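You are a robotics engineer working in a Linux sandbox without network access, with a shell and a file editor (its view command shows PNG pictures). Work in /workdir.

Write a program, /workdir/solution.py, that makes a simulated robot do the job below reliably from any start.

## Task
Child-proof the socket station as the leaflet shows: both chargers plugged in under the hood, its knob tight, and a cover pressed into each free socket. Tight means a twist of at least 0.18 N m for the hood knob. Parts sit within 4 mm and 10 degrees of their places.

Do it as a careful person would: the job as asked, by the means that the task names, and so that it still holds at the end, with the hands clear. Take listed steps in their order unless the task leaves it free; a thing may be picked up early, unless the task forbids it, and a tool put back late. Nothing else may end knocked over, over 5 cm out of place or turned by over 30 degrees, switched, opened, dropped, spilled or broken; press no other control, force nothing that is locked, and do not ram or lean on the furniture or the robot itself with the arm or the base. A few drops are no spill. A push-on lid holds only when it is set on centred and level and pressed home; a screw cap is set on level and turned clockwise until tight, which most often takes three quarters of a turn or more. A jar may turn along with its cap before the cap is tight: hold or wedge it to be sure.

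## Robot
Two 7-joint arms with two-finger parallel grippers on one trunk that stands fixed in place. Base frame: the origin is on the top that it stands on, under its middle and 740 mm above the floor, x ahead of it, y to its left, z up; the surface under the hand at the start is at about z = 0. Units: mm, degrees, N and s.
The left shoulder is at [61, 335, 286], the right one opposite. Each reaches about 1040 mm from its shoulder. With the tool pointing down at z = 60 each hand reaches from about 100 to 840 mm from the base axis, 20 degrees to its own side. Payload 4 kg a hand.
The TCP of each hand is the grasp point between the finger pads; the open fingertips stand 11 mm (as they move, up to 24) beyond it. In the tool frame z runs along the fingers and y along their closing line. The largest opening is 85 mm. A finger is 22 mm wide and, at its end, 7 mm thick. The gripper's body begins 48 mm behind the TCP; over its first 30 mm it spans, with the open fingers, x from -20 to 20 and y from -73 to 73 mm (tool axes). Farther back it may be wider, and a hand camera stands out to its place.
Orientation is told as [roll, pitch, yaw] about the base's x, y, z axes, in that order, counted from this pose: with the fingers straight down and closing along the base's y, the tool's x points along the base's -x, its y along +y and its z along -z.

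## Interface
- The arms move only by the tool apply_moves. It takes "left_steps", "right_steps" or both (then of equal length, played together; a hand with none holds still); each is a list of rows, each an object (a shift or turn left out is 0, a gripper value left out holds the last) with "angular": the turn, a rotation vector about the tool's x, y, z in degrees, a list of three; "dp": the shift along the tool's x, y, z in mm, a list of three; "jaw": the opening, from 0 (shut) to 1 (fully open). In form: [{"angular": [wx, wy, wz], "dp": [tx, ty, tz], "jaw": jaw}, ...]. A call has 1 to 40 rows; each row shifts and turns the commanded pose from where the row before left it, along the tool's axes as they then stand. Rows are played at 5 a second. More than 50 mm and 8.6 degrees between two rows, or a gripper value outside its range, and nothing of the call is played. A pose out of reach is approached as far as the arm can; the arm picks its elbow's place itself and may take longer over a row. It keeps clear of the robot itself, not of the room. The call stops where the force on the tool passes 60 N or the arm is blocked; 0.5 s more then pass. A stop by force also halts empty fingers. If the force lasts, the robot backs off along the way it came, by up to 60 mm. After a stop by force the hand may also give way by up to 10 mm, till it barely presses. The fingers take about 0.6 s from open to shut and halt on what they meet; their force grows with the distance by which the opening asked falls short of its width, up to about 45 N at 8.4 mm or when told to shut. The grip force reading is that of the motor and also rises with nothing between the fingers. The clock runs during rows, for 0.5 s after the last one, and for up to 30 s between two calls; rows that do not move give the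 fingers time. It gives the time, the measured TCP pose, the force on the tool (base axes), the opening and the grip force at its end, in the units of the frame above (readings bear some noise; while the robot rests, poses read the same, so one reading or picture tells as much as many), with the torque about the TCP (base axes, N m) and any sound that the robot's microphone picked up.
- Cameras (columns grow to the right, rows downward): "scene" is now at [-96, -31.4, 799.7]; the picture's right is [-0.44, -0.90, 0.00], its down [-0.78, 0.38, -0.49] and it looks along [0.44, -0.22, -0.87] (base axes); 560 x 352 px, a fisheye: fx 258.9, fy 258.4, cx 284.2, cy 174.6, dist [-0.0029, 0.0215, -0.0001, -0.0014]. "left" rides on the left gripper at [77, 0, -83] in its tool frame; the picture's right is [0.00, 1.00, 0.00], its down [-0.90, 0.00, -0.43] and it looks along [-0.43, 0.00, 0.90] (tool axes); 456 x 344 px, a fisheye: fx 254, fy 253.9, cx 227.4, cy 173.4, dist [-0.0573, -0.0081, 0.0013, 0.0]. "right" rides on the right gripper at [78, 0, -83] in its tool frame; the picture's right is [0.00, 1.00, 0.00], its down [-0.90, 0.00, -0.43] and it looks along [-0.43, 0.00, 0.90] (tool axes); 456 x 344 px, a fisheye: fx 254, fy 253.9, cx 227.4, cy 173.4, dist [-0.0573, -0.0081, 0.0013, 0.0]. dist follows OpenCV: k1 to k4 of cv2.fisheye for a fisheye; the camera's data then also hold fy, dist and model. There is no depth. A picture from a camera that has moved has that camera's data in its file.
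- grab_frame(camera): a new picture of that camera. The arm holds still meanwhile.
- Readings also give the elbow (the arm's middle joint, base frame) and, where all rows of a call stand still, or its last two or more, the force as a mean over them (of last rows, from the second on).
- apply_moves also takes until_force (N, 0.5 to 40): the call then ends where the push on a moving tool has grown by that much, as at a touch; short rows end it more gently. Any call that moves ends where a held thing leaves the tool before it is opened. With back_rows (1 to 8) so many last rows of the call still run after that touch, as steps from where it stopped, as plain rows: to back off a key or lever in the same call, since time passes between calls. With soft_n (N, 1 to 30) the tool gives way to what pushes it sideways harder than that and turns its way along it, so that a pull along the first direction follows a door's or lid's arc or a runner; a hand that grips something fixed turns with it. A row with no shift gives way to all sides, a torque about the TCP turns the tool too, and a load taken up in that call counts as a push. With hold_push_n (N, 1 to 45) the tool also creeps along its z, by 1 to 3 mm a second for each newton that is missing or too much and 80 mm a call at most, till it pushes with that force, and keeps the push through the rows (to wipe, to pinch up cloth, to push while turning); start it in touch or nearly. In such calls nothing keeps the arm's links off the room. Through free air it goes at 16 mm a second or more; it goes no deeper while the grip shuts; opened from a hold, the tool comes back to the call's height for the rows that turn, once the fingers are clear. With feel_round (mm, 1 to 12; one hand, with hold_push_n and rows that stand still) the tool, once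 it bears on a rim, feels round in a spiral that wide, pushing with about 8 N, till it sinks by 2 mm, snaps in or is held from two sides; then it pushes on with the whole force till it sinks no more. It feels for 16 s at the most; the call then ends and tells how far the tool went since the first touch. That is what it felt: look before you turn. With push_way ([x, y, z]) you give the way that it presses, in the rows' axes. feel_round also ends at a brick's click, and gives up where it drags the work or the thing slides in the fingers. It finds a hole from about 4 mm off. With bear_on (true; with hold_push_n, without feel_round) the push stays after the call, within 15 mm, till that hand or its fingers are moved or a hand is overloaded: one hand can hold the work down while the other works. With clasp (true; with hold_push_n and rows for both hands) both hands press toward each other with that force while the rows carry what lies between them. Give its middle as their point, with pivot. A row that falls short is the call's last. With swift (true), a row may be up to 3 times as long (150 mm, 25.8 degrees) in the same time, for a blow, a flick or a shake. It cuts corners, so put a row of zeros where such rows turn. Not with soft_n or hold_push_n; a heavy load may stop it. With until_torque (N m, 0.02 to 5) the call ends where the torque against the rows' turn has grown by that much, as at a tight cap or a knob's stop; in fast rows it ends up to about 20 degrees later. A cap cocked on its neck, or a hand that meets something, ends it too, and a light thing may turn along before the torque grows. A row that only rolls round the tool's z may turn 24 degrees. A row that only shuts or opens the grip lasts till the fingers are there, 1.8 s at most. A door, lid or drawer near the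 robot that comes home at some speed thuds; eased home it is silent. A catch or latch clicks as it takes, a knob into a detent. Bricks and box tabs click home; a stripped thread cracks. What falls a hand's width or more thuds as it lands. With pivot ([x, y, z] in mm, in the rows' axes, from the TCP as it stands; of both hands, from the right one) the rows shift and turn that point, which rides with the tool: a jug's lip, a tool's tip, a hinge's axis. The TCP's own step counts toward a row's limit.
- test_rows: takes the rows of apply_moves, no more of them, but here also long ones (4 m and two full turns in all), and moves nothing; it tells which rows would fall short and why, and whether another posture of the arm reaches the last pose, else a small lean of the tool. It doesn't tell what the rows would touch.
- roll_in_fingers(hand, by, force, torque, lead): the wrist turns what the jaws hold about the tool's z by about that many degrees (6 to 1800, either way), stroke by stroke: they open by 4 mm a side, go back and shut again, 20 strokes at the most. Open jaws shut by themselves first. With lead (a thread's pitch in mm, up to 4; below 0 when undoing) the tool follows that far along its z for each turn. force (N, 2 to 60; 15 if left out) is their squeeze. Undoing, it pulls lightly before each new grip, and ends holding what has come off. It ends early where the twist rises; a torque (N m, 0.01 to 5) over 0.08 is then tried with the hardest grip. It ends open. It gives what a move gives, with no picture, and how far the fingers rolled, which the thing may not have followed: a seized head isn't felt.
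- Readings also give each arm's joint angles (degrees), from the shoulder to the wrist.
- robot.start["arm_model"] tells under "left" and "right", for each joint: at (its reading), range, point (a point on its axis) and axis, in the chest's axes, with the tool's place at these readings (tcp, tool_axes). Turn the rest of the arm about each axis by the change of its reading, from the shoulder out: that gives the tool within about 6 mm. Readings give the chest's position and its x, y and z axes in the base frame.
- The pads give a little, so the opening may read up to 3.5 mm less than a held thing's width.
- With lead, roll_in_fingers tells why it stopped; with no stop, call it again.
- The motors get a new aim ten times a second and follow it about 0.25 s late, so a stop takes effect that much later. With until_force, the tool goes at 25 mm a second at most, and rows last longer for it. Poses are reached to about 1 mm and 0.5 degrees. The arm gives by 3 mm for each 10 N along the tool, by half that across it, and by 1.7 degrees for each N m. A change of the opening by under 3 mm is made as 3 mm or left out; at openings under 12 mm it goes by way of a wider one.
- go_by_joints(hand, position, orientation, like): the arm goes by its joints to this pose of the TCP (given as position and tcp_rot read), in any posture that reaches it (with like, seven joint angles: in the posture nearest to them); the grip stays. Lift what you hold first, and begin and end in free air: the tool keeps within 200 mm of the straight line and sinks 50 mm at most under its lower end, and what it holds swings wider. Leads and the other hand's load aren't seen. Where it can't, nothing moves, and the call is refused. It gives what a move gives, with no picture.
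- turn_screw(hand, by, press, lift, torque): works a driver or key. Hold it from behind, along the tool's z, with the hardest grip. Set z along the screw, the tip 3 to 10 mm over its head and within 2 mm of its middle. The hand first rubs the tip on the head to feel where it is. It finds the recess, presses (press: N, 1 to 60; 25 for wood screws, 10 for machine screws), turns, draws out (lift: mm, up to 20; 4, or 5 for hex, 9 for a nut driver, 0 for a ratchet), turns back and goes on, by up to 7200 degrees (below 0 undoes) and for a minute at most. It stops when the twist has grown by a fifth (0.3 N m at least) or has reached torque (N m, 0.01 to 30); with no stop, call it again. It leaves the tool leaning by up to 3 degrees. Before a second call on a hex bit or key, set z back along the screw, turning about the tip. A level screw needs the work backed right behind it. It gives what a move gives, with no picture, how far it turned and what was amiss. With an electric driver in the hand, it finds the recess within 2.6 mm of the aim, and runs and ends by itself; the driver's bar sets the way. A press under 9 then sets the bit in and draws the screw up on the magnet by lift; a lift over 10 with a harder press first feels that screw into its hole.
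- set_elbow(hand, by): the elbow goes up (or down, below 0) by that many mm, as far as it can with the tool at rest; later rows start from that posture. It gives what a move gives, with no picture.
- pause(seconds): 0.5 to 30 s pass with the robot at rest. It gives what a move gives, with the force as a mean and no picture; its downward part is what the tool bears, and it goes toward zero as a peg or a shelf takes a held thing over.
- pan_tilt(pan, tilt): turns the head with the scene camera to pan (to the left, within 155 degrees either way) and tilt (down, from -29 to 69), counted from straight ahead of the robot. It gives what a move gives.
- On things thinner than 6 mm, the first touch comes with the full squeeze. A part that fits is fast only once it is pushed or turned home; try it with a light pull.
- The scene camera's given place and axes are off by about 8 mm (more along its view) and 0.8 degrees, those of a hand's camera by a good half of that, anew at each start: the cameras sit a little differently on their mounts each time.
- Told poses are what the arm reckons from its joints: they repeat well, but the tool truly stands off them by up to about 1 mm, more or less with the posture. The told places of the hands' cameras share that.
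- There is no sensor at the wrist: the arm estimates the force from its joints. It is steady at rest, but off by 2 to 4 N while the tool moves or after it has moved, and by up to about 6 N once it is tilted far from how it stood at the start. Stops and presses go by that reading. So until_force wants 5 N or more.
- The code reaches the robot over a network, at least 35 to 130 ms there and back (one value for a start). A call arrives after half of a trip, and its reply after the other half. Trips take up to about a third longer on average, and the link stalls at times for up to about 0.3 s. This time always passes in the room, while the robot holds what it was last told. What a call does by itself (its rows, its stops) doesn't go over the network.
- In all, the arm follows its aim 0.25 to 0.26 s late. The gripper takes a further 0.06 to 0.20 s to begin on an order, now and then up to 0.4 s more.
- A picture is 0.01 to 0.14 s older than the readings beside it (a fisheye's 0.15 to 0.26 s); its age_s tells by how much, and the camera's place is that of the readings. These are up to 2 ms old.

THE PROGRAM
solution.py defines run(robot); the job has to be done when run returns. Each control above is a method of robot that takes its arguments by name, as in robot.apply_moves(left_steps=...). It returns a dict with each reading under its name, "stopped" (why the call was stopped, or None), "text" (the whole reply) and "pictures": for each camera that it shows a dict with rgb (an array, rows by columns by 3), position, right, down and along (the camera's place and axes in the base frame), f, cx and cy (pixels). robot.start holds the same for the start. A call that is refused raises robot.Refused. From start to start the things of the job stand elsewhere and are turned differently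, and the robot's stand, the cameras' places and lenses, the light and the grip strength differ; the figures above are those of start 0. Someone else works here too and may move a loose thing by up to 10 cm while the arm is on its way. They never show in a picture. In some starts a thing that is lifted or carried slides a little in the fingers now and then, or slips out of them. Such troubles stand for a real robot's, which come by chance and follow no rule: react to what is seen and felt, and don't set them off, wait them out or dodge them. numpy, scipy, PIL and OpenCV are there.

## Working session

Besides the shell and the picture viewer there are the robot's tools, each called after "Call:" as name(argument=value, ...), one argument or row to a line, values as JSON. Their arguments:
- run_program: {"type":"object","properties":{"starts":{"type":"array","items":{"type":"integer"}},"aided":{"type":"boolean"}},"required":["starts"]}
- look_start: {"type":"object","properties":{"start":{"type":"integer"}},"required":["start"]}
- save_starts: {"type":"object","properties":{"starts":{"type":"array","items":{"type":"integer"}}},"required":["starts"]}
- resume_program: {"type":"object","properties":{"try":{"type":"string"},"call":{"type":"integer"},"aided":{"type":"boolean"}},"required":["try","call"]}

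Start 0 reads:
time: 0.0
left_position: [352.6, 130.2, 371.6]
left_tcp_rot: [0.0, 0.1, -0.1]
left_contact_force: [0.0, 0.0, 0.0]
left_moment: [0.0, 0.0, 0.0]
left_width: 85.1
left_gripper_force: 0.1
left_joint angles: [11.2, 6.9, -26.3, 88.0, 3.0, 85.8, 142.5]
left_elbow: [107.9, 327.0, 704.1]
right_position: [410.8, -206.1, 379.1]
right_tcp_rot: [0.0, -0.1, -0.1]
right_contact_force: [0.0, 0.0, 0.0]
right_moment: [0.0, 0.0, 0.0]
right_width: 85.1
right_gripper_force: 0.0
right_joint angles: [-32.4, 20.9, -74.6, 83.2, 20.2, 90.9, 139.2]
right_elbow: [176.0, -416.0, 680.9]
chest position: [-0.0, -0.0, 285.8]
chest axes: [[1.0, -0.0004, 0.0], [0.0004, 1.0, 0.0], [0.0, 0.0, 1.0]]
head pan, tilt: [-26.2, 60.4]
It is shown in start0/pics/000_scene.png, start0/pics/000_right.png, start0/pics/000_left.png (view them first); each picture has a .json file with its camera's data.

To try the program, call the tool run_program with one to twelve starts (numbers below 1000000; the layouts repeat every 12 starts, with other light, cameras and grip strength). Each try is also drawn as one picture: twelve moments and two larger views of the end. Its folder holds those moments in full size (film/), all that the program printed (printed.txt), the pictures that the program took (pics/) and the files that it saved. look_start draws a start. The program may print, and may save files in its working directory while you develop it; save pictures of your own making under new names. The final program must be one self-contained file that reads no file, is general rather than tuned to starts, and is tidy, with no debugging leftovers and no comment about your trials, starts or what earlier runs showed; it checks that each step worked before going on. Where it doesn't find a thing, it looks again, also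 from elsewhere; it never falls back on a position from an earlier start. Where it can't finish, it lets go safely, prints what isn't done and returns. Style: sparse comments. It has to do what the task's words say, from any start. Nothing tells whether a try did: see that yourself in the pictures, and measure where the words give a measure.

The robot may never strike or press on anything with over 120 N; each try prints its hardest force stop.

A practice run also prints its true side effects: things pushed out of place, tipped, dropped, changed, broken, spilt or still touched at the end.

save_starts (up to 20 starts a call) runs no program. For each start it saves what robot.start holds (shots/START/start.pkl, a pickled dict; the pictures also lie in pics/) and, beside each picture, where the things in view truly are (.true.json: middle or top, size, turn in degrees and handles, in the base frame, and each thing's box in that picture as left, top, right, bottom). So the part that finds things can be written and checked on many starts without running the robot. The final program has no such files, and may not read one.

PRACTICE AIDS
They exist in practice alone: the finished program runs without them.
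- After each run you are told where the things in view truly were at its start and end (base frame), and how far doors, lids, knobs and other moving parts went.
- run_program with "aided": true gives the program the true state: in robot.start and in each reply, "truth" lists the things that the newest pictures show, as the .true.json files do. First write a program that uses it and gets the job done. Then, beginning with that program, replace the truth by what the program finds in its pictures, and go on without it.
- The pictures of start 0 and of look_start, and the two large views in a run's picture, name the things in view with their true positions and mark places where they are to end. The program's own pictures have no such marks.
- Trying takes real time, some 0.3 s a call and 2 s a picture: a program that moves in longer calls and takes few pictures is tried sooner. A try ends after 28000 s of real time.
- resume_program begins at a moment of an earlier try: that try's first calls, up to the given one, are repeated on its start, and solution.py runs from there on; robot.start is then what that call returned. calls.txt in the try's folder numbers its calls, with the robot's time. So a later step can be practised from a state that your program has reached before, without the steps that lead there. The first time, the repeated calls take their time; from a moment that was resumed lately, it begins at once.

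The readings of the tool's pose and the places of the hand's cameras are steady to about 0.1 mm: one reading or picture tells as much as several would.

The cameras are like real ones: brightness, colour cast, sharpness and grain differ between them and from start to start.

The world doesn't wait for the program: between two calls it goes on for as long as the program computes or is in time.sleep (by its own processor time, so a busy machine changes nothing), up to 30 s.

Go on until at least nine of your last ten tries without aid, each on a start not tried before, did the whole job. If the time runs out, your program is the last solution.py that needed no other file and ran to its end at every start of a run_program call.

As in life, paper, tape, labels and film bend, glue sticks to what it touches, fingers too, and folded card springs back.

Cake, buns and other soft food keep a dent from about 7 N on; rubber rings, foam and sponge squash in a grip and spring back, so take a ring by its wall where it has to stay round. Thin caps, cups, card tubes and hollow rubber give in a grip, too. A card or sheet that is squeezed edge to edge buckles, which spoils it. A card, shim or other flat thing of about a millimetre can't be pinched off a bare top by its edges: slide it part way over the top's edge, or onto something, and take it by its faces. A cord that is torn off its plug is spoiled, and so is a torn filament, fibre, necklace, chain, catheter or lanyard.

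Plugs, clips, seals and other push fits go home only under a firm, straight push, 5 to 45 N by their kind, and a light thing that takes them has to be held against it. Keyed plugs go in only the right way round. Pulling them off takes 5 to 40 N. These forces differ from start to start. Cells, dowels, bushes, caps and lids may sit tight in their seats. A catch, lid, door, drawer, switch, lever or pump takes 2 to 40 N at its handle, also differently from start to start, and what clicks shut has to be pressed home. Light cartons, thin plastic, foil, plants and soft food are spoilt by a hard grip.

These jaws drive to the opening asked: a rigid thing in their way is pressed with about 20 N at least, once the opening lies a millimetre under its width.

```bash
cd /workdir; ls -laR . | head -50; cat start0/pics/*.json; nproc; free -g; python3 -c "import cv2, scipy, numpy; print(cv2.__version__, scipy.__version__, numpy.__version__)"
```

```text
.:
total 16
drwxr-xr-x  4 agent agent 4096 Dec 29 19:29 .
drwxr-xr-x 22 root  root  4096 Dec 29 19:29 ..
drwxr-xr-x  2 agent agent 4096 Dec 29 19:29 pics
drwxr-xr-x  3 agent agent 4096 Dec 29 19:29 start0

./pics:
total 8
drwxr-xr-x 2 agent agent 4096 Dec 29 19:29 .
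drwxr-xr-x 4 agent agent 4096 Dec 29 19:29 ..

./start0:
total 12
drwxr-xr-x 3 agent agent 4096 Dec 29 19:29 .
drwxr-xr-x 4 agent agent 4096 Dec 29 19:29 ..
drwxr-xr-x 2 agent agent 4096 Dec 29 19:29 pics

./start0/pics:
total 812
drwxr-xr-x 2 agent agent   4096 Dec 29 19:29 .
drwxr-xr-x 3 agent agent   4096 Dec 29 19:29 ..
-rw-r--r-- 1 agent agent    265 Jan  1  1970 000_left.json
-rw-r--r-- 1 agent agent 232328 Jan  1  1970 000_left.png
-rw-r--r-- 1 agent agent    266 Jan  1  1970 000_right.json
-rw-r--r-- 1 agent agent 231755 Jan  1  1970 000_right.png
-rw-r--r-- 1 agent agent    273 Jan  1  1970 000_scene.json
-rw-r--r-- 1 agent agent 344002 Jan  1  1970 000_scene.png
{"position": [276.3, 130.4, 454.0], "right": [0.0012, 1.0, 0.0016], "down": [0.9032, -0.0017, 0.4293], "along": [0.4293, 0.0009, -0.9032], "f": 254.0, "cx": 227.4, "cy": 173.4, "fy": 253.9, "dist": [-0.0573, -0.0081, 0.0013, 0.0], "model": "fisheye", "age_s": 0.22}{"position": [332.7, -205.5, 461.9], "right": [0.0014, 1.0, 0.0017], "down": [0.9022, -0.0019, 0.4313], "along": [0.4313, 0.0008, -0.9022], "f": 254.0, "cx": 227.4, "cy": 173.4, "fy": 253.9, "dist": [-0.0573, -0.0081, 0.0013, 0.0], "model": "fisheye", "age_s": 0.21}{"position": [-96.0, -31.4, 799.7], "right": [-0.4421, -0.897, 0.0], "down": [-0.7802, 0.3845, -0.4934], "along": [0.4426, -0.2181, -0.8698], "f": 258.9, "cx": 284.2, "cy": 174.6, "fy": 258.4, "dist": [-0.0029, 0.0215, -0.0001, -0.0014], "model": "fisheye", "age_s": 0.258}2
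               total        used        free      shared  buff/cache   available
Mem:               3           0           3           0           0           3
Swap:              0           0           0
4.12.0 1.16.1 2.3.5
```

View /workdir/start0/pics/000_scene.png

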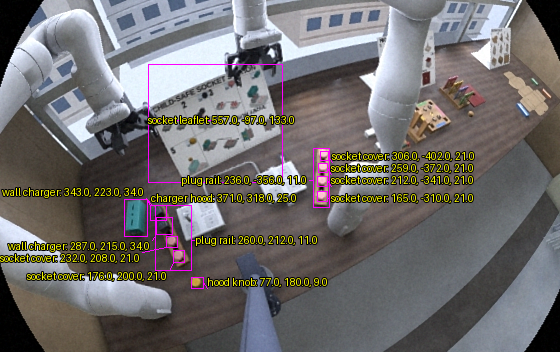

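View /workdir/start0/pics/000_right.png

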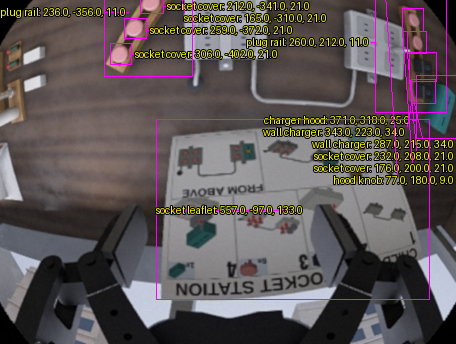

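View /workdir/start0/pics/000_left.png

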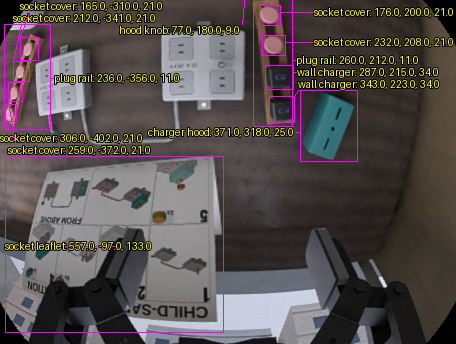

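Call:
save_starts(
  starts=[0,1,2,3,4,5,6,7,8,9,10,11],
)

```text
shots/0: start.pkl, pics/000_scene.true.json, pics/000_right.true.json, pics/000_left.true.json
shots/1: start.pkl, pics/000_scene.true.json, pics/000_right.true.json, pics/000_left.true.json
shots/2: start.pkl, pics/000_scene.true.json, pics/000_right.true.json, pics/000_left.true.json
shots/3: start.pkl, pics/000_scene.true.json, pics/000_right.true.json, pics/000_left.true.json
shots/4: start.pkl, pics/000_scene.true.json, pics/000_right.true.json, pics/000_left.true.json
shots/5: start.pkl, pics/000_scene.true.json, pics/000_right.true.json, pics/000_left.true.json
shots/6: start.pkl, pics/000_scene.true.json, pics/000_right.true.json, pics/000_left.true.json
shots/7: start.pkl, pics/000_scene.true.json, pics/000_right.true.json, pics/000_left.true.json
shots/8: start.pkl, pics/000_scene.true.json, pics/000_right.true.json, pics/000_left.true.json
shots/9: start.pkl, pics/000_scene.true.json, pics/000_right.true.json, pics/000_left.true.json
shots/10: start.pkl, pics/000_scene.true.json, pics/000_right.true.json, pics/000_left.true.json
shots/11: start.pkl, pics/000_scene.true.json, pics/000_right.true.json, pics/000_left.true.json
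```

Call:
look_start(
  start=1,
)

```text
time: 0.0
left_position: [428.6, 167.8, 355.5]
left_tcp_rot: [0.0, 0.0, 0.0]
left_contact_force: [0.0, 0.0, 0.0]
left_moment: [0.0, 0.0, 0.0]
left_width: 85.2
left_gripper_force: 0.1
left_joint angles: [-11.3, 18.0, -48.7, 82.4, 13.5, 85.6, 143.0]
left_elbow: [181.9, 362.0, 687.0]
right_position: [429.6, -163.8, 300.8]
right_tcp_rot: [0.0, 0.0, 0.0]
right_contact_force: [0.0, 0.0, 0.0]
right_moment: [0.0, 0.0, 0.0]
right_width: 85.2
right_gripper_force: 0.1
right_joint angles: [-9.0, 19.6, -45.6, 90.2, 14.2, 76.2, 141.6]
right_elbow: [193.9, -359.0, 684.0]
chest position: [-0.2, 0.2, 285.8]
chest axes: [[1.0, -0.0004, 0.0], [0.0004, 1.0, 0.0], [0.0, 0.0, 1.0]]
head pan, tilt: [-4.6, 44.7]
pictures: runs/002_start1/pics/000_scene.png, runs/002_start1/pics/000_right.png, runs/002_start1/pics/000_left.png
```

```bash
cd /workdir; cat shots/0/pics/000_scene.true.json; echo; python3 -c "
import pickle
d=pickle.load(open('shots/0/start.pkl','rb'))
for k,v in d.items():
    if k!='pictures': print(k, ':', v)
for k,v in d['pictures'].items():
    print(k, {a:(b if a!='rgb' else b.shape) for a,b in v.items()})
"; ls -R shots/0 runs
```

```text
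{"time_s": 0.0, "things": [{"name": "charger hood", "centre": [371.0, 318.0, 25.0], "size": [54.0, 112.0, 50.0], "yaw": -106.0, "tilt": 0, "foot_top_z": [0.0, 50.0], "box": [124, 199, 147, 236]}, {"name": "wall charger", "centre": [343.0, 223.0, 34.0], "size": [36.0, 34.0, 53.0], "yaw": -82.0, "tilt": 0, "foot_top_z": [7.0, 60.0], "box": [150, 205, 166, 220]}, {"name": "wall charger", "centre": [287.0, 215.0, 34.0], "size": [36.0, 34.0, 53.0], "yaw": -82.0, "tilt": 0, "foot_top_z": [7.0, 60.0], "box": [156, 217, 172, 234]}, {"name": "socket cover", "centre": [232.0, 208.0, 21.0], "size": [33.0, 33.0, 27.0], "yaw": -82.0, "tilt": 0, "foot_top_z": [7.0, 34.0], "box": [166, 236, 177, 247]}, {"name": "socket cover", "centre": [176.0, 200.0, 21.0], "size": [33.0, 33.0, 27.0], "yaw": -82.0, "tilt": 0, "foot_top_z": [7.0, 34.0], "box": [173, 250, 184, 262]}, {"name": "socket cover", "centre": [306.0, -402.0, 21.0], "size": [33.0, 33.0, 27.0], "yaw": -123.0, "tilt": 0, "foot_top_z": [7.0, 34.0], "box": [320, 151, 328, 160]}, {"name": "socket cover", "centre": [259.0, -372.0, 21.0], "size": [33.0, 33.0, 27.0], "yaw": -123.0, "tilt": 0, "foot_top_z": [7.0, 34.0], "box": [318, 163, 327, 172]}, {"name": "socket cover", "centre": [212.0, -341.0, 21.0], "size": [33.0, 33.0, 27.0], "yaw": -123.0, "tilt": 0, "foot_top_z": [7.0, 34.0], "box": [317, 176, 327, 186]}, {"name": "socket cover", "centre": [165.0, -310.0, 21.0], "size": [33.0, 33.0, 27.0], "yaw": -123.0, "tilt": 0, "foot_top_z": [7.0, 34.0], "box": [317, 191, 327, 201]}, {"name": "hood knob", "centre": [77.0, 180.0, 9.0], "size": [30.0, 30.0, 18.0], "yaw": 156.0, "tilt": 0, "foot_top_z": [0.0, 18.0], "box": [191, 277, 203, 288]}, {"name": "socket leaflet", "centre": [557.0, -97.0, 133.0], "size": [420.0, 193.0, 265.0], "yaw": -85.0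, "tilt": 0, "foot_top_z": [0.0, 265.0], "box": [148, 64, 282, 182]}, {"name": "plug rail", "centre": [260.0, 212.0, 11.0], "size": [44.0, 230.0, 22.0], "yaw": -82.0, "tilt": 0, "foot_top_z": [0.0, 22.0], "box": [155, 205, 191, 270]}, {"name": "plug rail", "centre": [236.0, -356.0, 11.0], "size": [44.0, 230.0, 22.0], "yaw": -123.0, "tilt": 0, "foot_top_z": [0.0, 22.0], "box": [313, 148, 329, 207]}]}
stopped : None
text : time: 0.0
left_position: [352.6, 130.2, 371.6]
left_tcp_rot: [0.0, 0.1, -0.1]
left_contact_force: [0.0, 0.0, 0.0]
left_moment: [0.0, 0.0, 0.0]
left_width: 85.1
left_gripper_force: 0.1
left_joint angles: [11.2, 6.9, -26.3, 88.0, 3.0, 85.8, 142.5]
left_elbow: [107.9, 327.0, 704.1]
right_position: [410.8, -206.1, 379.1]
right_tcp_rot: [0.0, -0.1, -0.1]
right_contact_force: [0.0, 0.0, 0.0]
right_moment: [0.0, 0.0, 0.0]
right_width: 85.1
right_gripper_force: 0.0
right_joint angles: [-32.4, 20.9, -74.6, 83.2, 20.2, 90.9, 139.2]
right_elbow: [176.0, -416.0, 680.9]
chest position: [-0.0, -0.0, 285.8]
chest axes: [[1.0, -0.0004, 0.0], [0.0004, 1.0, 0.0], [0.0, 0.0, 1.0]]
head pan, tilt: [-26.2, 60.4]
time : 0.0
left_position : [352.6, 130.2, 371.6]
left_tcp_rot : [0.0, 0.1, -0.1]
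left_contact_force : [0.0, 0.0, 0.0]
left_moment : [0.0, 0.0, 0.0]
left_width : 85.1
left_gripper_force : 0.1
left_joint angles : [11.2, 6.9, -26.3, 88.0, 3.0, 85.8, 142.5]
left_elbow : [107.9, 327.0, 704.1]
right_position : [410.8, -206.1, 379.1]
right_tcp_rot : [0.0, -0.1, -0.1]
right_contact_force : [0.0, 0.0, 0.0]
right_moment : [0.0, 0.0, 0.0]
right_width : 85.1
right_gripper_force : 0.0
right_joint angles : [-32.4, 20.9, -74.6, 83.2, 20.2, 90.9, 139.2]
right_elbow : [176.0, -416.0, 680.9]
chest position : [-0.0, -0.0, 285.8]
chest axes : [[1.0, -0.0004, 0.0], [0.0004, 1.0, 0.0], [0.0, 0.0, 1.0]]
head pan, tilt : [-26.2, 60.4]
arm_model : {'left': {'at': [11.16, 6.92, -26.33, 88.0, 3.02, 85.84, 142.5], 'range': [[-175.0, 175.0], [-126.0, 126.0], [-175.0, 175.0], [2.0, 145.0], [-175.0, 175.0], [-117.0, 117.0], [-175.0, 175.0]], 'point': [[60.0, 330.0, -128.3], [61.0, 335.3, 0.0], [87.2, 336.6, 208.9], [108.2, 326.7, 418.1], [269.1, 194.9, 403.1], [352.8, 130.4, 395.4], [352.5, 130.2, 227.9]], 'axis': [[0.0, 0.0, -1.0], [0.1935, 0.9811, 0.0], [0.1183, -0.0233, 0.9927], [0.6054, 0.7941, -0.0535], [0.7908, -0.6077, -0.0733], [0.6093, 0.7929, -0.0008], [-0.0011, -0.0002, -1.0]], 'slides': [False, False, False, False, False, False, False], 'tcp': [352.3, 130.2, 85.9], 'tool_axes': [[-1.0, 0.0007, 0.0011], [0.0007, 1.0, -0.0002], [-0.0011, -0.0002, -1.0]]}, 'right': {'at': [-32.45, 20.94, -74.6, 83.15, 20.21, 90.92, 139.19], 'range': [[-175.0, 175.0], [-126.0, 126.0], [-175.0, 175.0], [2.0, 145.0], [-175.0, 175.0], [-117.0, 117.0], [-175.0, 175.0]], 'point': [[60.0, -330.0, -128.3], [57.1, -334.5, 0.0], [117.1, -380.3, 196.5], [176.7, -416.1, 395.2], [330.6, -275.5, 401.0], [410.7, -206.2, 402.8], [410.8, -206.1, 235.3]], 'axis': [[0.0, 0.0, 1.0], [0.5365, 0.8439, 0.0], [-0.3016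, 0.1918, -0.9339], [-0.6174, 0.7072, 0.3446], [-0.7573, -0.6528, -0.0171], [-0.6529, 0.7575, -0.0009], [-0.0013, 0.0, 1.0]], 'slides': [False, False, False, False, False, False, False], 'tcp': [411.0, -206.1, 93.3], 'tool_axes': [[-1.0, 0.0009, -0.0013], [0.0009, 1.0, 0.0], [0.0013, 0.0, -1.0]]}}
scene {'position': array([-96. , -31.4, 799.7]), 'right': array([-0.4421, -0.897 ,  0.    ]), 'down': array([-0.7802,  0.3845, -0.4934]), 'along': array([ 0.4426, -0.2181, -0.8698]), 'f': 258.9, 'cx': 284.2, 'cy': 174.6, 'fy': 258.4, 'dist': array([-0.0029,  0.0215, -0.0001, -0.0014]), 'model': 'fisheye', 'age_s': 0.258, 'rgb': (352, 560, 3)}
right {'position': array([ 332.7, -205.5,  461.9]), 'right': array([0.0014, 1.    , 0.0017]), 'down': array([ 0.9022, -0.0019,  0.4313]), 'along': array([ 4.313e-01,  8.000e-04, -9.022e-01]), 'f': 254.0, 'cx': 227.4, 'cy': 173.4, 'fy': 253.9, 'dist': array([-0.0573, -0.0081,  0.0013,  0.    ]), 'model': 'fisheye', 'age_s': 0.21, 'rgb': (344, 456, 3)}
left {'position': array([276.3, 130.4, 454. ]), 'right': array([0.0012, 1.    , 0.0016]), 'down': array([ 0.9032, -0.0017,  0.4293]), 'along': array([ 4.293e-01,  9.000e-04, -9.032e-01]), 'f': 254.0, 'cx': 227.4, 'cy': 173.4, 'fy': 253.9, 'dist': array([-0.0573, -0.0081,  0.0013,  0.    ]), 'model': 'fisheye', 'age_s': 0.22, 'rgb': (344, 456, 3)}
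runs:
002_start1

runs/002_start1:
pics

runs/002_start1/pics:
000_left.json
000_left.png
000_right.json
000_right.png
000_scene.json
000_scene.png

shots/0:
pics
start.pkl

shots/0/pics:
000_left.json
000_left.png
000_left.true.json
000_right.json
000_right.png
000_right.true.json
000_scene.json
000_scene.png
000_scene.true.json
```

View /workdir/runs/002_start1/pics/000_scene.png

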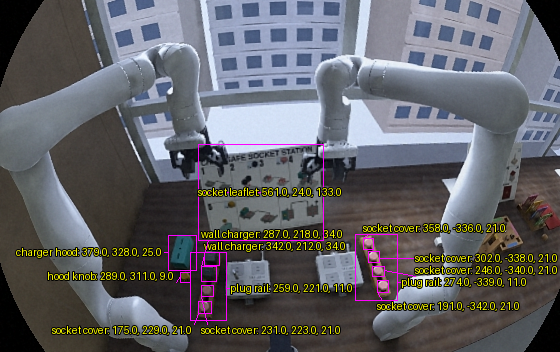

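```bash
cd /workdir; mkdir -p dev; cat > dev/sheet.py <<'E'
import pickle, numpy as np, cv2, json
ims=[]
for s in range(12):
    d=pickle.load(open(f'shots/{s}/start.pkl','rb'))
    im=d['pictures']['scene']['rgb'].copy()
    cv2.putText(im,str(s),(5,25),0,0.9,(255,255,0),2)
    ims.append(im)
    print(s,d['left_position'],d['right_position'],d['head pan, tilt'] if 'head pan, tilt' in d else [k for k in d], d['pictures']['scene']['position'])
    seen={}
    for c in ['scene','left','right']:
        for t in json.load(open(f'shots/{s}/pics/000_{c}.true.json'))['things']:
            seen[(t['name'],tuple(t['centre']))]=t
    for k,t in sorted(seen.items()):
        print('    ',t['name'],t['centre'],t['yaw'],t['size'], {a:b for a,b in t.items() if a not in ('name','centre','yaw','size','box','tilt','foot_top_z')})
for i in range(2):
    sh=np.vstack([np.hstack(ims[i*6+r*2:i*6+r*2+2]) for r in range(3)])
    cv2.imwrite(f'dev/sheet{i}.png',sh[...,::-1])
E
python3 dev/sheet.py
```

```text
0 [352.6, 130.2, 371.6] [410.8, -206.1, 379.1] [-26.2, 60.4] [-96.  -31.4 799.7]
     charger hood [371.0, 318.0, 25.0] -106.0 [54.0, 112.0, 50.0] {}
     hood knob [77.0, 180.0, 9.0] 156.0 [30.0, 30.0, 18.0] {}
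     plug rail [236.0, -356.0, 11.0] -123.0 [44.0, 230.0, 22.0] {}
     plug rail [260.0, 212.0, 11.0] -82.0 [44.0, 230.0, 22.0] {}
     socket cover [165.0, -310.0, 21.0] -123.0 [33.0, 33.0, 27.0] {}
     socket cover [176.0, 200.0, 21.0] -82.0 [33.0, 33.0, 27.0] {}
     socket cover [212.0, -341.0, 21.0] -123.0 [33.0, 33.0, 27.0] {}
     socket cover [232.0, 208.0, 21.0] -82.0 [33.0, 33.0, 27.0] {}
     socket cover [259.0, -372.0, 21.0] -123.0 [33.0, 33.0, 27.0] {}
     socket cover [306.0, -402.0, 21.0] -123.0 [33.0, 33.0, 27.0] {}
     socket leaflet [557.0, -97.0, 133.0] -85.0 [420.0, 193.0, 265.0] {}
     wall charger [287.0, 215.0, 34.0] -82.0 [36.0, 34.0, 53.0] {}
     wall charger [343.0, 223.0, 34.0] -82.0 [36.0, 34.0, 53.0] {}
1 [428.6, 167.8, 355.5] [429.6, -163.8, 300.8] [-4.6, 44.7] [-71.3  -7.1 821.8]
     charger hood [379.0, 328.0, 25.0] -95.0 [54.0, 112.0, 50.0] {}
     hood knob [289.0, 311.0, 9.0] 172.0 [30.0, 30.0, 18.0] {}
     plug rail [259.0, 221.0, 11.0] -96.0 [44.0, 230.0, 22.0] {}
     plug rail [274.0, -339.0, 11.0] -88.0 [44.0, 230.0, 22.0] {}
     socket cover [175.0, 229.0, 21.0] -96.0 [33.0, 33.0, 27.0] {}
     socket cover [191.0, -342.0, 21.0] -88.0 [33.0, 33.0, 27.0] {}
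     socket cover [231.0, 223.0, 21.0] -96.0 [33.0, 33.0, 27.0] {}
     socket cover [246.0, -340.0, 21.0] -88.0 [33.0, 33.0, 27.0] {}
     socket cover [302.0, -338.0, 21.0] -88.0 [33.0, 33.0, 27.0] {}
     socket cover [358.0, -336.0, 21.0] -88.0 [33.0, 33.0, 27.0] {}
     socket leaflet [561.0, 24.0, 133.0] -85.0 [420.0, 193.0, 265.0] {}
     wall charger [287.0, 218.0, 34.0] -96.0 [36.0, 34.0, 53.0] {}
     wall charger [342.0, 212.0, 34.0] -96.0 [36.0, 34.0, 53.0] {}
2 [479.8, 255.0, 300.7] [439.7, -134.1, 331.8] [-15.8, 57.4] [-87.6 -20.4 803.6]
     charger hood [353.0, 350.0, 25.0] -108.0 [54.0, 112.0, 50.0] {}
     hood knob [157.0, 296.0, 9.0] 157.0 [30.0, 30.0, 18.0] {}
     plug rail [296.0, -362.0, 11.0] -102.0 [44.0, 230.0, 22.0] {}
     plug rail [299.0, 214.0, 11.0] -99.0 [44.0, 230.0, 22.0] {}
     socket cover [214.0, -344.0, 21.0] -102.0 [33.0, 33.0, 27.0] {}
     socket cover [216.0, 227.0, 21.0] -99.0 [33.0, 33.0, 27.0] {}
     socket cover [269.0, -356.0, 21.0] -102.0 [33.0, 33.0, 27.0] {}
     socket cover [271.0, 218.0, 21.0] -99.0 [33.0, 33.0, 27.0] {}
     socket cover [323.0, -367.0, 21.0] -102.0 [33.0, 33.0, 27.0] {}
     socket cover [378.0, -379.0, 21.0] -102.0 [33.0, 33.0, 27.0] {}
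     socket leaflet [565.0, -48.0, 133.0] -85.0 [420.0, 193.0, 265.0] {}
     wall charger [326.0, 209.0, 34.0] -99.0 [36.0, 34.0, 53.0] {}
     wall charger [382.0, 201.0, 34.0] -99.0 [36.0, 34.0, 53.0] {}
3 [498.3, 216.7, 295.7] [436.2, -147.7, 311.0] [-8.7, 68.1] [-100.    -9.1  790.9]
     charger hood [361.0, 313.0, 25.0] -81.0 [54.0, 112.0, 50.0] {}
     hood knob [187.0, 346.0, 9.0] 143.0 [30.0, 30.0, 18.0] {}
     plug rail [262.0, 237.0, 11.0] -92.0 [44.0, 230.0, 22.0] {}
     plug rail [280.0, -360.0, 11.0] -101.0 [44.0, 230.0, 22.0] {}
     socket cover [178.0, 239.0, 21.0] -92.0 [33.0, 33.0, 27.0] {}
     socket cover [197.0, -344.0, 21.0] -101.0 [33.0, 33.0, 27.0] {}
     socket cover [234.0, 238.0, 21.0] -92.0 [33.0, 33.0, 27.0] {}
     socket cover [252.0, -355.0, 21.0] -101.0 [33.0, 33.0, 27.0] {}
     socket cover [307.0, -366.0, 21.0] -101.0 [33.0, 33.0, 27.0] {}
     socket cover [362.0, -376.0, 21.0] -101.0 [33.0, 33.0, 27.0] {}
     socket leaflet [558.0, -114.0, 133.0] -94.0 [420.0, 193.0, 265.0] {}
     wall charger [290.0, 236.0, 34.0] -92.0 [36.0, 34.0, 53.0] {}
     wall charger [346.0, 234.0, 34.0] -92.0 [36.0, 34.0, 53.0] {}
4 [404.6, 219.0, 322.9] [421.6, -184.3, 339.1] [0.9, 48.8] [-75.1   1.3 815.6]
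     charger hood [395.0, 321.0, 25.0] -115.0 [54.0, 112.0, 50.0] {}
     hood knob [109.0, 217.0, 9.0] -152.0 [30.0, 30.0, 18.0] {}
     plug rail [293.0, -367.0, 11.0] -98.0 [44.0, 230.0, 22.0] {}
     plug rail [293.0, 232.0, 11.0] -91.0 [44.0, 230.0, 22.0] {}
     socket cover [209.0, 233.0, 21.0] -91.0 [33.0, 33.0, 27.0] {}
     socket cover [210.0, -355.0, 21.0] -98.0 [33.0, 33.0, 27.0] {}
     socket cover [265.0, -363.0, 21.0] -98.0 [33.0, 33.0, 27.0] {}
     socket cover [265.0, 233.0, 21.0] -91.0 [33.0, 33.0, 27.0] {}
     socket cover [320.0, -370.0, 21.0] -98.0 [33.0, 33.0, 27.0] {}
     socket cover [376.0, -378.0, 21.0] -98.0 [33.0, 33.0, 27.0] {}
     socket leaflet [566.0, -88.0, 133.0] -100.0 [420.0, 193.0, 265.0] {}
     wall charger [321.0, 232.0, 34.0] -91.0 [36.0, 34.0, 53.0] {}
     wall charger [377.0, 231.0, 34.0] -91.0 [36.0, 34.0, 53.0] {}
5 [367.2, 80.5, 352.3] [485.7, -244.4, 284.6] [10.3, 43.1] [-71.   16.1 824.4]
     charger hood [395.0, 266.0, 25.0] -108.0 [54.0, 112.0, 50.0] {}
     hood knob [207.0, 329.0, 9.0] 170.0 [30.0, 30.0, 18.0] {}
     plug rail [178.0, 212.0, 11.0] -77.0 [44.0, 230.0, 22.0] {}
     plug rail [241.0, -386.0, 11.0] -100.0 [44.0, 230.0, 22.0] {}
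     socket cover [96.0, 193.0, 21.0] -77.0 [33.0, 33.0, 27.0] {}
     socket cover [151.0, 205.0, 21.0] -77.0 [33.0, 33.0, 27.0] {}
     socket cover [158.0, -371.0, 21.0] -100.0 [33.0, 33.0, 27.0] {}
     socket cover [213.0, -381.0, 21.0] -100.0 [33.0, 33.0, 27.0] {}
     socket cover [268.0, -391.0, 21.0] -100.0 [33.0, 33.0, 27.0] {}
     socket cover [323.0, -401.0, 21.0] -100.0 [33.0, 33.0, 27.0] {}
     socket leaflet [534.0, -36.0, 133.0] -84.0 [420.0, 193.0, 265.0] {}
     wall charger [205.0, 218.0, 34.0] -77.0 [36.0, 34.0, 53.0] {}
     wall charger [260.0, 230.0, 34.0] -77.0 [36.0, 34.0, 53.0] {}
6 [437.0, 143.8, 277.9] [407.0, -214.9, 351.5] [1.9, 44.5] [-70.9   3.  822.2]
     charger hood [310.0, 345.0, 25.0] -65.0 [54.0, 112.0, 50.0] {}
     hood knob [165.0, 319.0, 9.0] 171.0 [30.0, 30.0, 18.0] {}
     plug rail [258.0, 222.0, 11.0] -84.0 [44.0, 230.0, 22.0] {}
     plug rail [282.0, -385.0, 11.0] -60.0 [44.0, 230.0, 22.0] {}
     socket cover [175.0, 212.0, 21.0] -84.0 [33.0, 33.0, 27.0] {}
     socket cover [210.0, -427.0, 21.0] -60.0 [33.0, 33.0, 27.0] {}
     socket cover [231.0, 218.0, 21.0] -84.0 [33.0, 33.0, 27.0] {}
     socket cover [258.0, -399.0, 21.0] -60.0 [33.0, 33.0, 27.0] {}
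     socket cover [307.0, -371.0, 21.0] -60.0 [33.0, 33.0, 27.0] {}
     socket cover [355.0, -343.0, 21.0] -60.0 [33.0, 33.0, 27.0] {}
     socket leaflet [555.0, -14.0, 133.0] -81.0 [420.0, 193.0, 265.0] {}
     wall charger [286.0, 225.0, 34.0] -84.0 [36.0, 34.0, 53.0] {}
     wall charger [342.0, 231.0, 34.0] -84.0 [36.0, 34.0, 53.0] {}
7 [445.5, 112.4, 323.0] [497.2, -220.9, 281.2] [14.6, 50.1] [-79.1  21.  813.7]
     charger hood [313.0, 322.0, 25.0] -115.0 [54.0, 112.0, 50.0] {}
     hood knob [186.0, 333.0, 9.0] 145.0 [30.0, 30.0, 18.0] {}
     plug rail [219.0, 213.0, 11.0] -80.0 [44.0, 230.0, 22.0] {}
     plug rail [260.0, -388.0, 11.0] -56.0 [44.0, 230.0, 22.0] {}
     socket cover [136.0, 199.0, 21.0] -80.0 [33.0, 33.0, 27.0] {}
     socket cover [190.0, -434.0, 21.0] -56.0 [33.0, 33.0, 27.0] {}
     socket cover [191.0, 208.0, 21.0] -80.0 [33.0, 33.0, 27.0] {}
     socket cover [236.0, -403.0, 21.0] -56.0 [33.0, 33.0, 27.0] {}
     socket cover [283.0, -372.0, 21.0] -56.0 [33.0, 33.0, 27.0] {}
     socket cover [330.0, -341.0, 21.0] -56.0 [33.0, 33.0, 27.0] {}
     socket leaflet [578.0, -64.0, 133.0] -106.0 [420.0, 193.0, 265.0] {}
     wall charger [246.0, 218.0, 34.0] -80.0 [36.0, 34.0, 53.0] {}
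     wall charger [301.0, 227.0, 34.0] -80.0 [36.0, 34.0, 53.0] {}
8 [429.6, 161.4, 285.7] [432.9, -154.7, 311.1] [9.6, 45.0] [-72.5  14.8 821.4]
     charger hood [346.0, 322.0, 25.0] -98.0 [54.0, 112.0, 50.0] {}
     hood knob [212.0, 340.0, 9.0] 164.0 [30.0, 30.0, 18.0] {}
     plug rail [240.0, -327.0, 11.0] -98.0 [44.0, 230.0, 22.0] {}
     plug rail [245.0, 238.0, 11.0] -89.0 [44.0, 230.0, 22.0] {}
     socket cover [157.0, -316.0, 21.0] -98.0 [33.0, 33.0, 27.0] {}
     socket cover [161.0, 236.0, 21.0] -89.0 [33.0, 33.0, 27.0] {}
     socket cover [212.0, -324.0, 21.0] -98.0 [33.0, 33.0, 27.0] {}
     socket cover [217.0, 238.0, 21.0] -89.0 [33.0, 33.0, 27.0] {}
     socket cover [268.0, -331.0, 21.0] -98.0 [33.0, 33.0, 27.0] {}
     socket cover [323.0, -339.0, 21.0] -98.0 [33.0, 33.0, 27.0] {}
     socket leaflet [565.0, -39.0, 133.0] -95.0 [420.0, 193.0, 265.0] {}
     wall charger [273.0, 239.0, 34.0] -89.0 [36.0, 34.0, 53.0] {}
     wall charger [329.0, 241.0, 34.0] -89.0 [36.0, 34.0, 53.0] {}
9 [433.7, 154.4, 311.9] [412.4, -203.4, 342.0] [-27.7, 68.8] [-107.2  -27.8  790.2]
     charger hood [343.0, 327.0, 25.0] -101.0 [54.0, 112.0, 50.0] {}
     hood knob [139.0, 263.0, 9.0] -172.0 [30.0, 30.0, 18.0] {}
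     plug rail [307.0, -391.0, 11.0] -110.0 [44.0, 230.0, 22.0] {}
     plug rail [317.0, 207.0, 11.0] -102.0 [44.0, 230.0, 22.0] {}
     socket cover [229.0, -362.0, 21.0] -110.0 [33.0, 33.0, 27.0] {}
     socket cover [235.0, 225.0, 21.0] -102.0 [33.0, 33.0, 27.0] {}
     socket cover [281.0, -382.0, 21.0] -110.0 [33.0, 33.0, 27.0] {}
     socket cover [290.0, 213.0, 21.0] -102.0 [33.0, 33.0, 27.0] {}
     socket cover [334.0, -401.0, 21.0] -110.0 [33.0, 33.0, 27.0] {}
     socket cover [386.0, -421.0, 21.0] -110.0 [33.0, 33.0, 27.0] {}
     socket leaflet [559.0, -126.0, 133.0] -88.0 [420.0, 193.0, 265.0] {}
     wall charger [344.0, 202.0, 34.0] -102.0 [36.0, 34.0, 53.0] {}
     wall charger [399.0, 190.0, 34.0] -102.0 [36.0, 34.0, 53.0] {}
10 [417.8, 192.0, 354.6] [422.4, -182.0, 366.1] [5.3, 60.0] [-88.5   6.7 800.2]
     charger hood [323.0, 338.0, 25.0] -73.0 [54.0, 112.0, 50.0] {}
     hood knob [216.0, 321.0, 9.0] 176.0 [30.0, 30.0, 18.0] {}
     plug rail [232.0, 231.0, 11.0] -85.0 [44.0, 230.0, 22.0] {}
     plug rail [313.0, -367.0, 11.0] -89.0 [44.0, 230.0, 22.0] {}
     socket cover [148.0, 225.0, 21.0] -85.0 [33.0, 33.0, 27.0] {}
     socket cover [204.0, 229.0, 21.0] -85.0 [33.0, 33.0, 27.0] {}
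     socket cover [229.0, -368.0, 21.0] -89.0 [33.0, 33.0, 27.0] {}
     socket cover [285.0, -368.0, 21.0] -89.0 [33.0, 33.0, 27.0] {}
     socket cover [341.0, -367.0, 21.0] -89.0 [33.0, 33.0, 27.0] {}
     socket cover [397.0, -366.0, 21.0] -89.0 [33.0, 33.0, 27.0] {}
     socket leaflet [576.0, -62.0, 133.0] -85.0 [420.0, 193.0, 265.0] {}
     wall charger [259.0, 233.0, 34.0] -85.0 [36.0, 34.0, 53.0] {}
     wall charger [315.0, 238.0, 34.0] -85.0 [36.0, 34.0, 53.0] {}
11 [402.1, 224.1, 304.5] [363.5, -98.7, 349.3] [-14.9, 68.3] [-101.7  -15.5  790.7]
     charger hood [305.0, 355.0, 25.0] -96.0 [54.0, 112.0, 50.0] {}
     hood knob [178.0, 324.0, 9.0] 155.0 [30.0, 30.0, 18.0] {}
     plug rail [247.0, -342.0, 11.0] -105.0 [44.0, 230.0, 22.0] {}
     plug rail [292.0, 239.0, 11.0] -91.0 [44.0, 230.0, 22.0] {}
     socket cover [166.0, -320.0, 21.0] -105.0 [33.0, 33.0, 27.0] {}
     socket cover [208.0, 240.0, 21.0] -91.0 [33.0, 33.0, 27.0] {}
     socket cover [220.0, -335.0, 21.0] -105.0 [33.0, 33.0, 27.0] {}
     socket cover [264.0, 239.0, 21.0] -91.0 [33.0, 33.0, 27.0] {}
     socket cover [274.0, -350.0, 21.0] -105.0 [33.0, 33.0, 27.0] {}
     socket cover [328.0, -365.0, 21.0] -105.0 [33.0, 33.0, 27.0] {}
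     socket leaflet [556.0, 9.0, 133.0] -96.0 [420.0, 193.0, 265.0] {}
     wall charger [320.0, 239.0, 34.0] -91.0 [36.0, 34.0, 53.0] {}
     wall charger [376.0, 238.0, 34.0] -91.0 [36.0, 34.0, 53.0] {}
```

View /workdir/dev/sheet0.png

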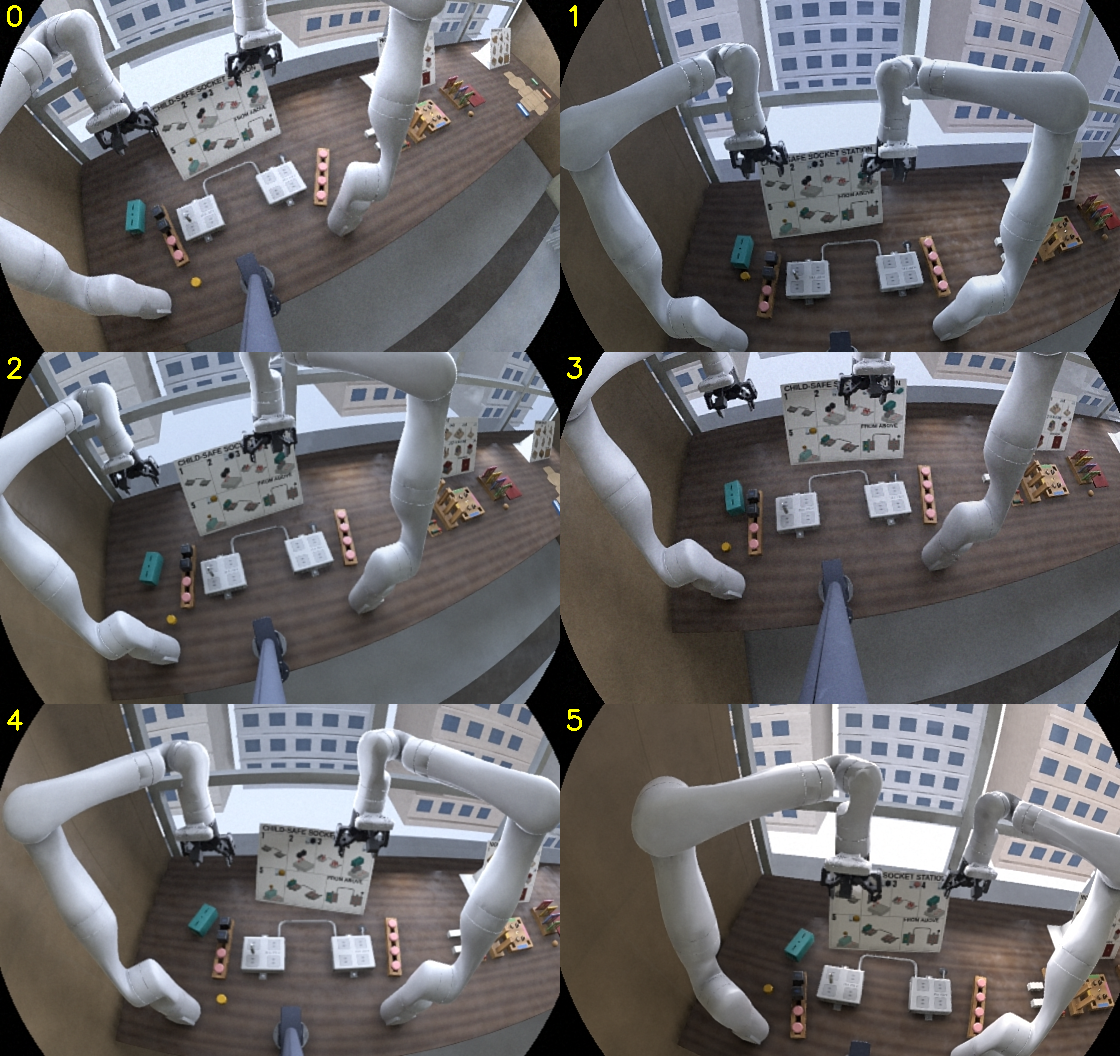

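View /workdir/dev/sheet1.png

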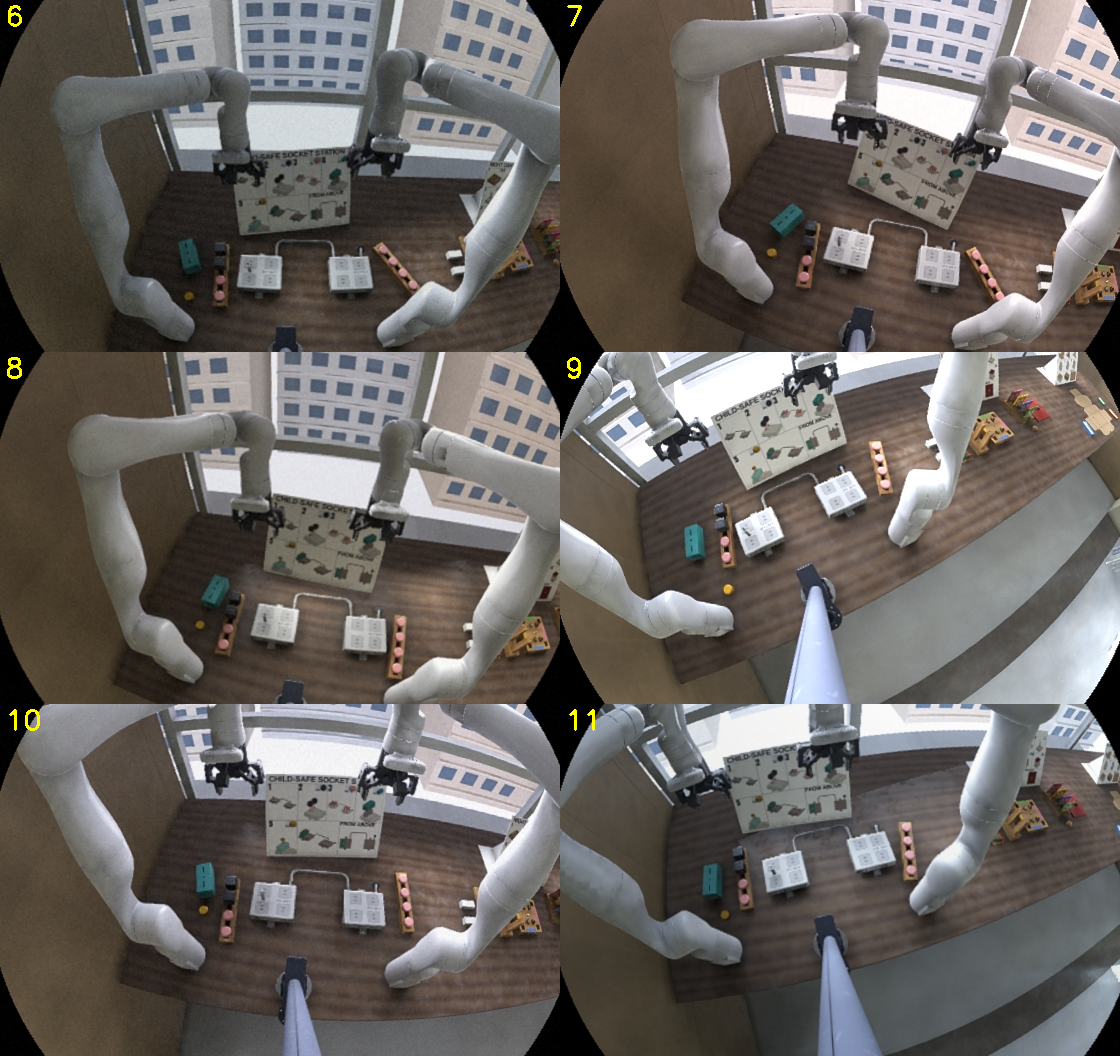

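```bash
cd /workdir; cat > dev/base.py <<'E'
import numpy as np, cv2, pickle
from scipy.spatial.transform import Rotation as Rot
R0=np.diag([-1.,1,-1])
def rpy(r,p,y): return Rot.from_euler('xyz',[r,p,y],degrees=True).as_matrix()@R0
class Bot:
    def __init__(s,robot):
        s.r=robot; s.last=robot.start; s.n=0
    def pose(s,h):
        return np.array(s.last[h+'_position'],float), rpy(*s.last[h+'_tcp_rot'])
    def rows(s,p0,Ra,p1,Rb,step=45,turn=8,jaw=None,n=1):
        rv=Rot.from_matrix(Ra.T@Rb).as_rotvec()
        n=max(n,int(np.ceil(np.linalg.norm(p1-p0)/step)),int(np.ceil(np.degrees(np.linalg.norm(rv))/turn)))
        out=[];R=Ra
        for i in range(n):
            row={'dp':(R.T@(p1-p0)/n).tolist(),'angular':np.degrees(rv/n).tolist()}
            if jaw is not None: row['jaw']=jaw
            out.append(row); R=R@Rot.from_rotvec(rv/n).as_matrix()
        return out
    def move(s,h,p,R=None,step=45,jaw=None,**kw):
        p0,Ra=s.pose(h)
        rows=s.rows(p0,Ra,np.array(p,float),Ra if R is None else R,step=step,jaw=jaw)
        for i in range(0,len(rows),40):
            s.last=s.r.apply_moves(**{h+'_steps':rows[i:i+40]},**kw)
            if s.last['stopped']: print('STOP',s.last['stopped']); break
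        return s.last
    def shot(s,h,name):
        rep=s.r.grab_frame(camera=h)
        pic=rep['pictures'][h]
        pickle.dump({'pic':pic,'read':{k:v for k,v in s.last.items() if k!='pictures'},'truth':rep.get('truth')},open(f'{name}.pkl','wb'))
        return pic
    def cam_at(s,h,c,R,**kw):
        return s.move(h,np.array(c,float)-R@np.array([77,0,-83.]),R,**kw)
E
cat dev/base.py > solution.py; cat >> solution.py <<'E'
def run(robot):
    b=Bot(robot)
    print(robot.start.keys())
    r=b.move('left',[330,260,300],rpy(0,0,0))
    print(r['text']); print(r.keys(), r['pictures'].keys())
    b.shot('left','a0')
    i=0
    for c in ([330,24,330],):
        R=rpy(0,-30,0)
        r=b.cam_at('right',c,R); print(r['right_position'],r['right_tcp_rot']); b.shot('right',f'l{i}'); i+=1
    for y in (-110,24,150):
      for c in ([385,y+5,300],[345,y,215]):
        R=rpy(0,-30,0)
        if y>100:
            b.move('left',[330,420,300],rpy(0,0,0))
        r=b.cam_at('right',c,R); print(r['right_position'],r['right_tcp_rot']); b.shot('right',f'l{i}'); i+=1
    b.move('right',[300,-200,250],rpy(0,0,0))
    b.move('right',[280,-180,110],rpy(0,0,0)); b.shot('right','b0')
    b.move('right',[280,-180,110],rpy(0,20,0)); b.shot('right','b1')
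    b.move('right',[280,-340,110],rpy(0,0,0)); b.shot('right','b2')
    b.move('right',[280,-340,250],rpy(0,0,0))
    b.move('left',[280,110,250],rpy(0,0,0)); b.shot('left','c0')
    b.move('left',[280,110,130],rpy(0,0,0)); b.shot('left','c1')
    b.move('left',[300,220,130],rpy(0,0,0)); b.shot('left','c2')
    b.move('left',[370,320,110],rpy(0,0,0)); b.shot('left','c3')
    r=b.move('left',[300,320,100],rpy(0,0,0)); b.shot('left','c4')
    print(r['text'])
E
```

```text
(no output)
```

Call:
run_program(
  starts=[1],
  aided=true,
)

```text
start 1: the program ran to its end; ended at 38 s after 36 calls; force stops 0; side effects: none; picture: runs/003_start1/film.png
truly, at the start (base frame, mm): charger hood middle [379.0, 328.0, 25.0], turned -95.0 degrees; wall charger middle [342.0, 212.0, 34.0], turned -96.0 degrees; wall charger middle [287.0, 218.0, 34.0], turned -96.0 degrees; socket cover middle [231.0, 223.0, 21.0], turned -96.0 degrees; socket cover middle [175.0, 229.0, 21.0], turned -96.0 degrees; socket cover middle [358.0, -336.0, 21.0], turned -88.0 degrees; socket cover middle [302.0, -338.0, 21.0], turned -88.0 degrees; socket cover middle [246.0, -340.0, 21.0], turned -88.0 degrees; socket cover middle [191.0, -342.0, 21.0], turned -88.0 degrees; hood knob middle [289.0, 311.0, 9.0], turned 172.0 degrees; socket leaflet middle [561.0, 24.0, 133.0], turned -85.0 degrees; plug rail middle [274.0, -339.0, 11.0], turned -88.0 degrees; plug rail middle [259.0, 221.0, 11.0], turned -96.0 degrees
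truly, at the end (base frame, mm): charger hood middle [379.0, 328.0, 25.0], turned -95.0 degrees; wall charger middle [342.0, 212.0, 34.0], turned -96.0 degrees; wall charger middle [287.0, 218.0, 34.0], turned -96.0 degrees; socket cover middle [231.0, 223.0, 21.0], turned -96.0 degrees; socket cover middle [175.0, 229.0, 21.0], turned -96.0 degrees; socket cover middle [358.0, -336.0, 21.0], turned -88.0 degrees; socket cover middle [302.0, -338.0, 21.0], turned -88.0 degrees; socket cover middle [246.0, -340.0, 21.0], turned -88.0 degrees; socket cover middle [191.0, -342.0, 21.0], turned -88.0 degrees; hood knob middle [289.0, 311.0, 9.0], turned 172.0 degrees; plug rail middle [259.0, 221.0, 11.0], turned -96.0 degrees; plug rail middle [274.0, -339.0, 11.0], turned -88.0 degrees; socket leaflet middle [561.0, 24.0, 133.0], turned -85.0 degrees; cell cover middle [250.0, -655.0, 12.0], turned -90.0 degrees; cell cover middle [320.0, -655.0, 12.0], turned -90.0 degrees
ht_tcp_rot', 'right_contact_force', 'right_moment', 'right_width', 'right_gripper_force', 'right_joint angles', 'right_elbow', 'chest position', 'chest axes', 'head pan, tilt', 'truth', 'pictures', 'arm_model'])
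time: 1.4
left_position: [329.5, 259.8, 299.8]
left_tcp_rot: [-0.1, -0.3, 0.1]
left_contact_force: [1.0, -0.7, 1.8]
left_moment: [0.25, 0.1, -0.13]
left_width: 85.2
left_gripper_force: 0.0
left_joint angles: [-33.0, -2.7, -44.4, 109.8, -2.1, 71.9, 169.2]
left_elbow: [36.1, 323.0, 706.3]
right_position: [429.6, -163.8, 300.7]
right_tcp_rot: [0.0, 0.0, 0.0]
right_contact_force: [-0.1, 0.2, -0.1]
right_moment: [-0.04, -0.02, -0.02]
right_width: 85.2
right_gripper_force: 0.0
right_joint angles: [-9.0, 19.6, -45.6, 90.3, 14.2, 76.2, 141.6]
right_elbow: [193.9, -359.0, 684.0]
left joints allow a turn about the tool's z of: [0.0, -360.0]
chest position: [-0.2, 0.2, 285.8]
chest axes: [[1.0, 0.0, 0.0], [0.0, 1.0, 0.0], [0.0, 0.0, 1.0]]
head pan, tilt: [-4.6, 44.7]
dict_keys(['stopped', 'text', 'time', 'left_position', 'left_tcp_rot', 'left_contact_force', 'left_moment', 'left_width', 'left_gripper_force', 'left_joint angles', 'left_elbow', 'right_position', 'right_tcp_rot', 'right_contact_force', 'right_moment', 'right_width', 'right_gripper_force', 'right_joint angles', 'right_elbow', "left joints allow a turn about the tool's z of", 'chest position', 'chest axes', 'head pan, tilt', 'truth', 'pictures']) dict_keys([])
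[438.9, 23.4, 297.2] [0.3, -29.9, -0.2]
[492.4, -103.2, 266.6] [-0.1, -29.9, -0.1]
[454.1, -111.7, 182.5] [-0.1, -30.2, 0.3]
[493.4, 28.0, 265.6] [-0.1, -30.0, -0.2]
[452.9, 25.5, 182.7] [-0.1, -30.0, 0.2]
[493.0, 155.3, 266.3] [-0.3, -29.7, 0.2]
[453.6, 151.2, 181.9] [0.5, -30.2, -0.2]
time: 37.5
left_position: [299.8, 319.0, 100.3]
left_tcp_rot: [0.0, -0.3, 0.0]
left_contact_force: [0.8, -1.7, 0.8]
left_moment: [0.4, 0.12, -0.18]
left_width: 85.2
left_gripper_force: 0.1
left_joint angles: [-10.8, 15.2, -15.7, 139.9, 9.6, 25.5, 167.0]
left_elbow: [165.9, 356.1, 692.0]
right_position: [280.4, -339.1, 250.2]
right_tcp_rot: [-0.1, 0.1, 0.3]
right_contact_force: [0.0, -0.6, 0.8]
right_moment: [0.07, 0.02, 0.02]
right_width: 85.2
right_gripper_force: 0.0
right_joint angles: [-103.1, 18.7, -116.2, 123.7, 18.5, 66.0, 158.2]
right_elbow: [16.0, -452.9, 686.1]
left joints allow a turn about the tool's z of: [100.0, -360.0]
chest position: [-0.2, 0.2, 285.8]
chest axes: [[1.0, 0.0, 0.0], [0.0, 1.0, 0.0], [0.0, 0.0, 1.0]]
head pan, tilt: [-4.6, 44.7]
```

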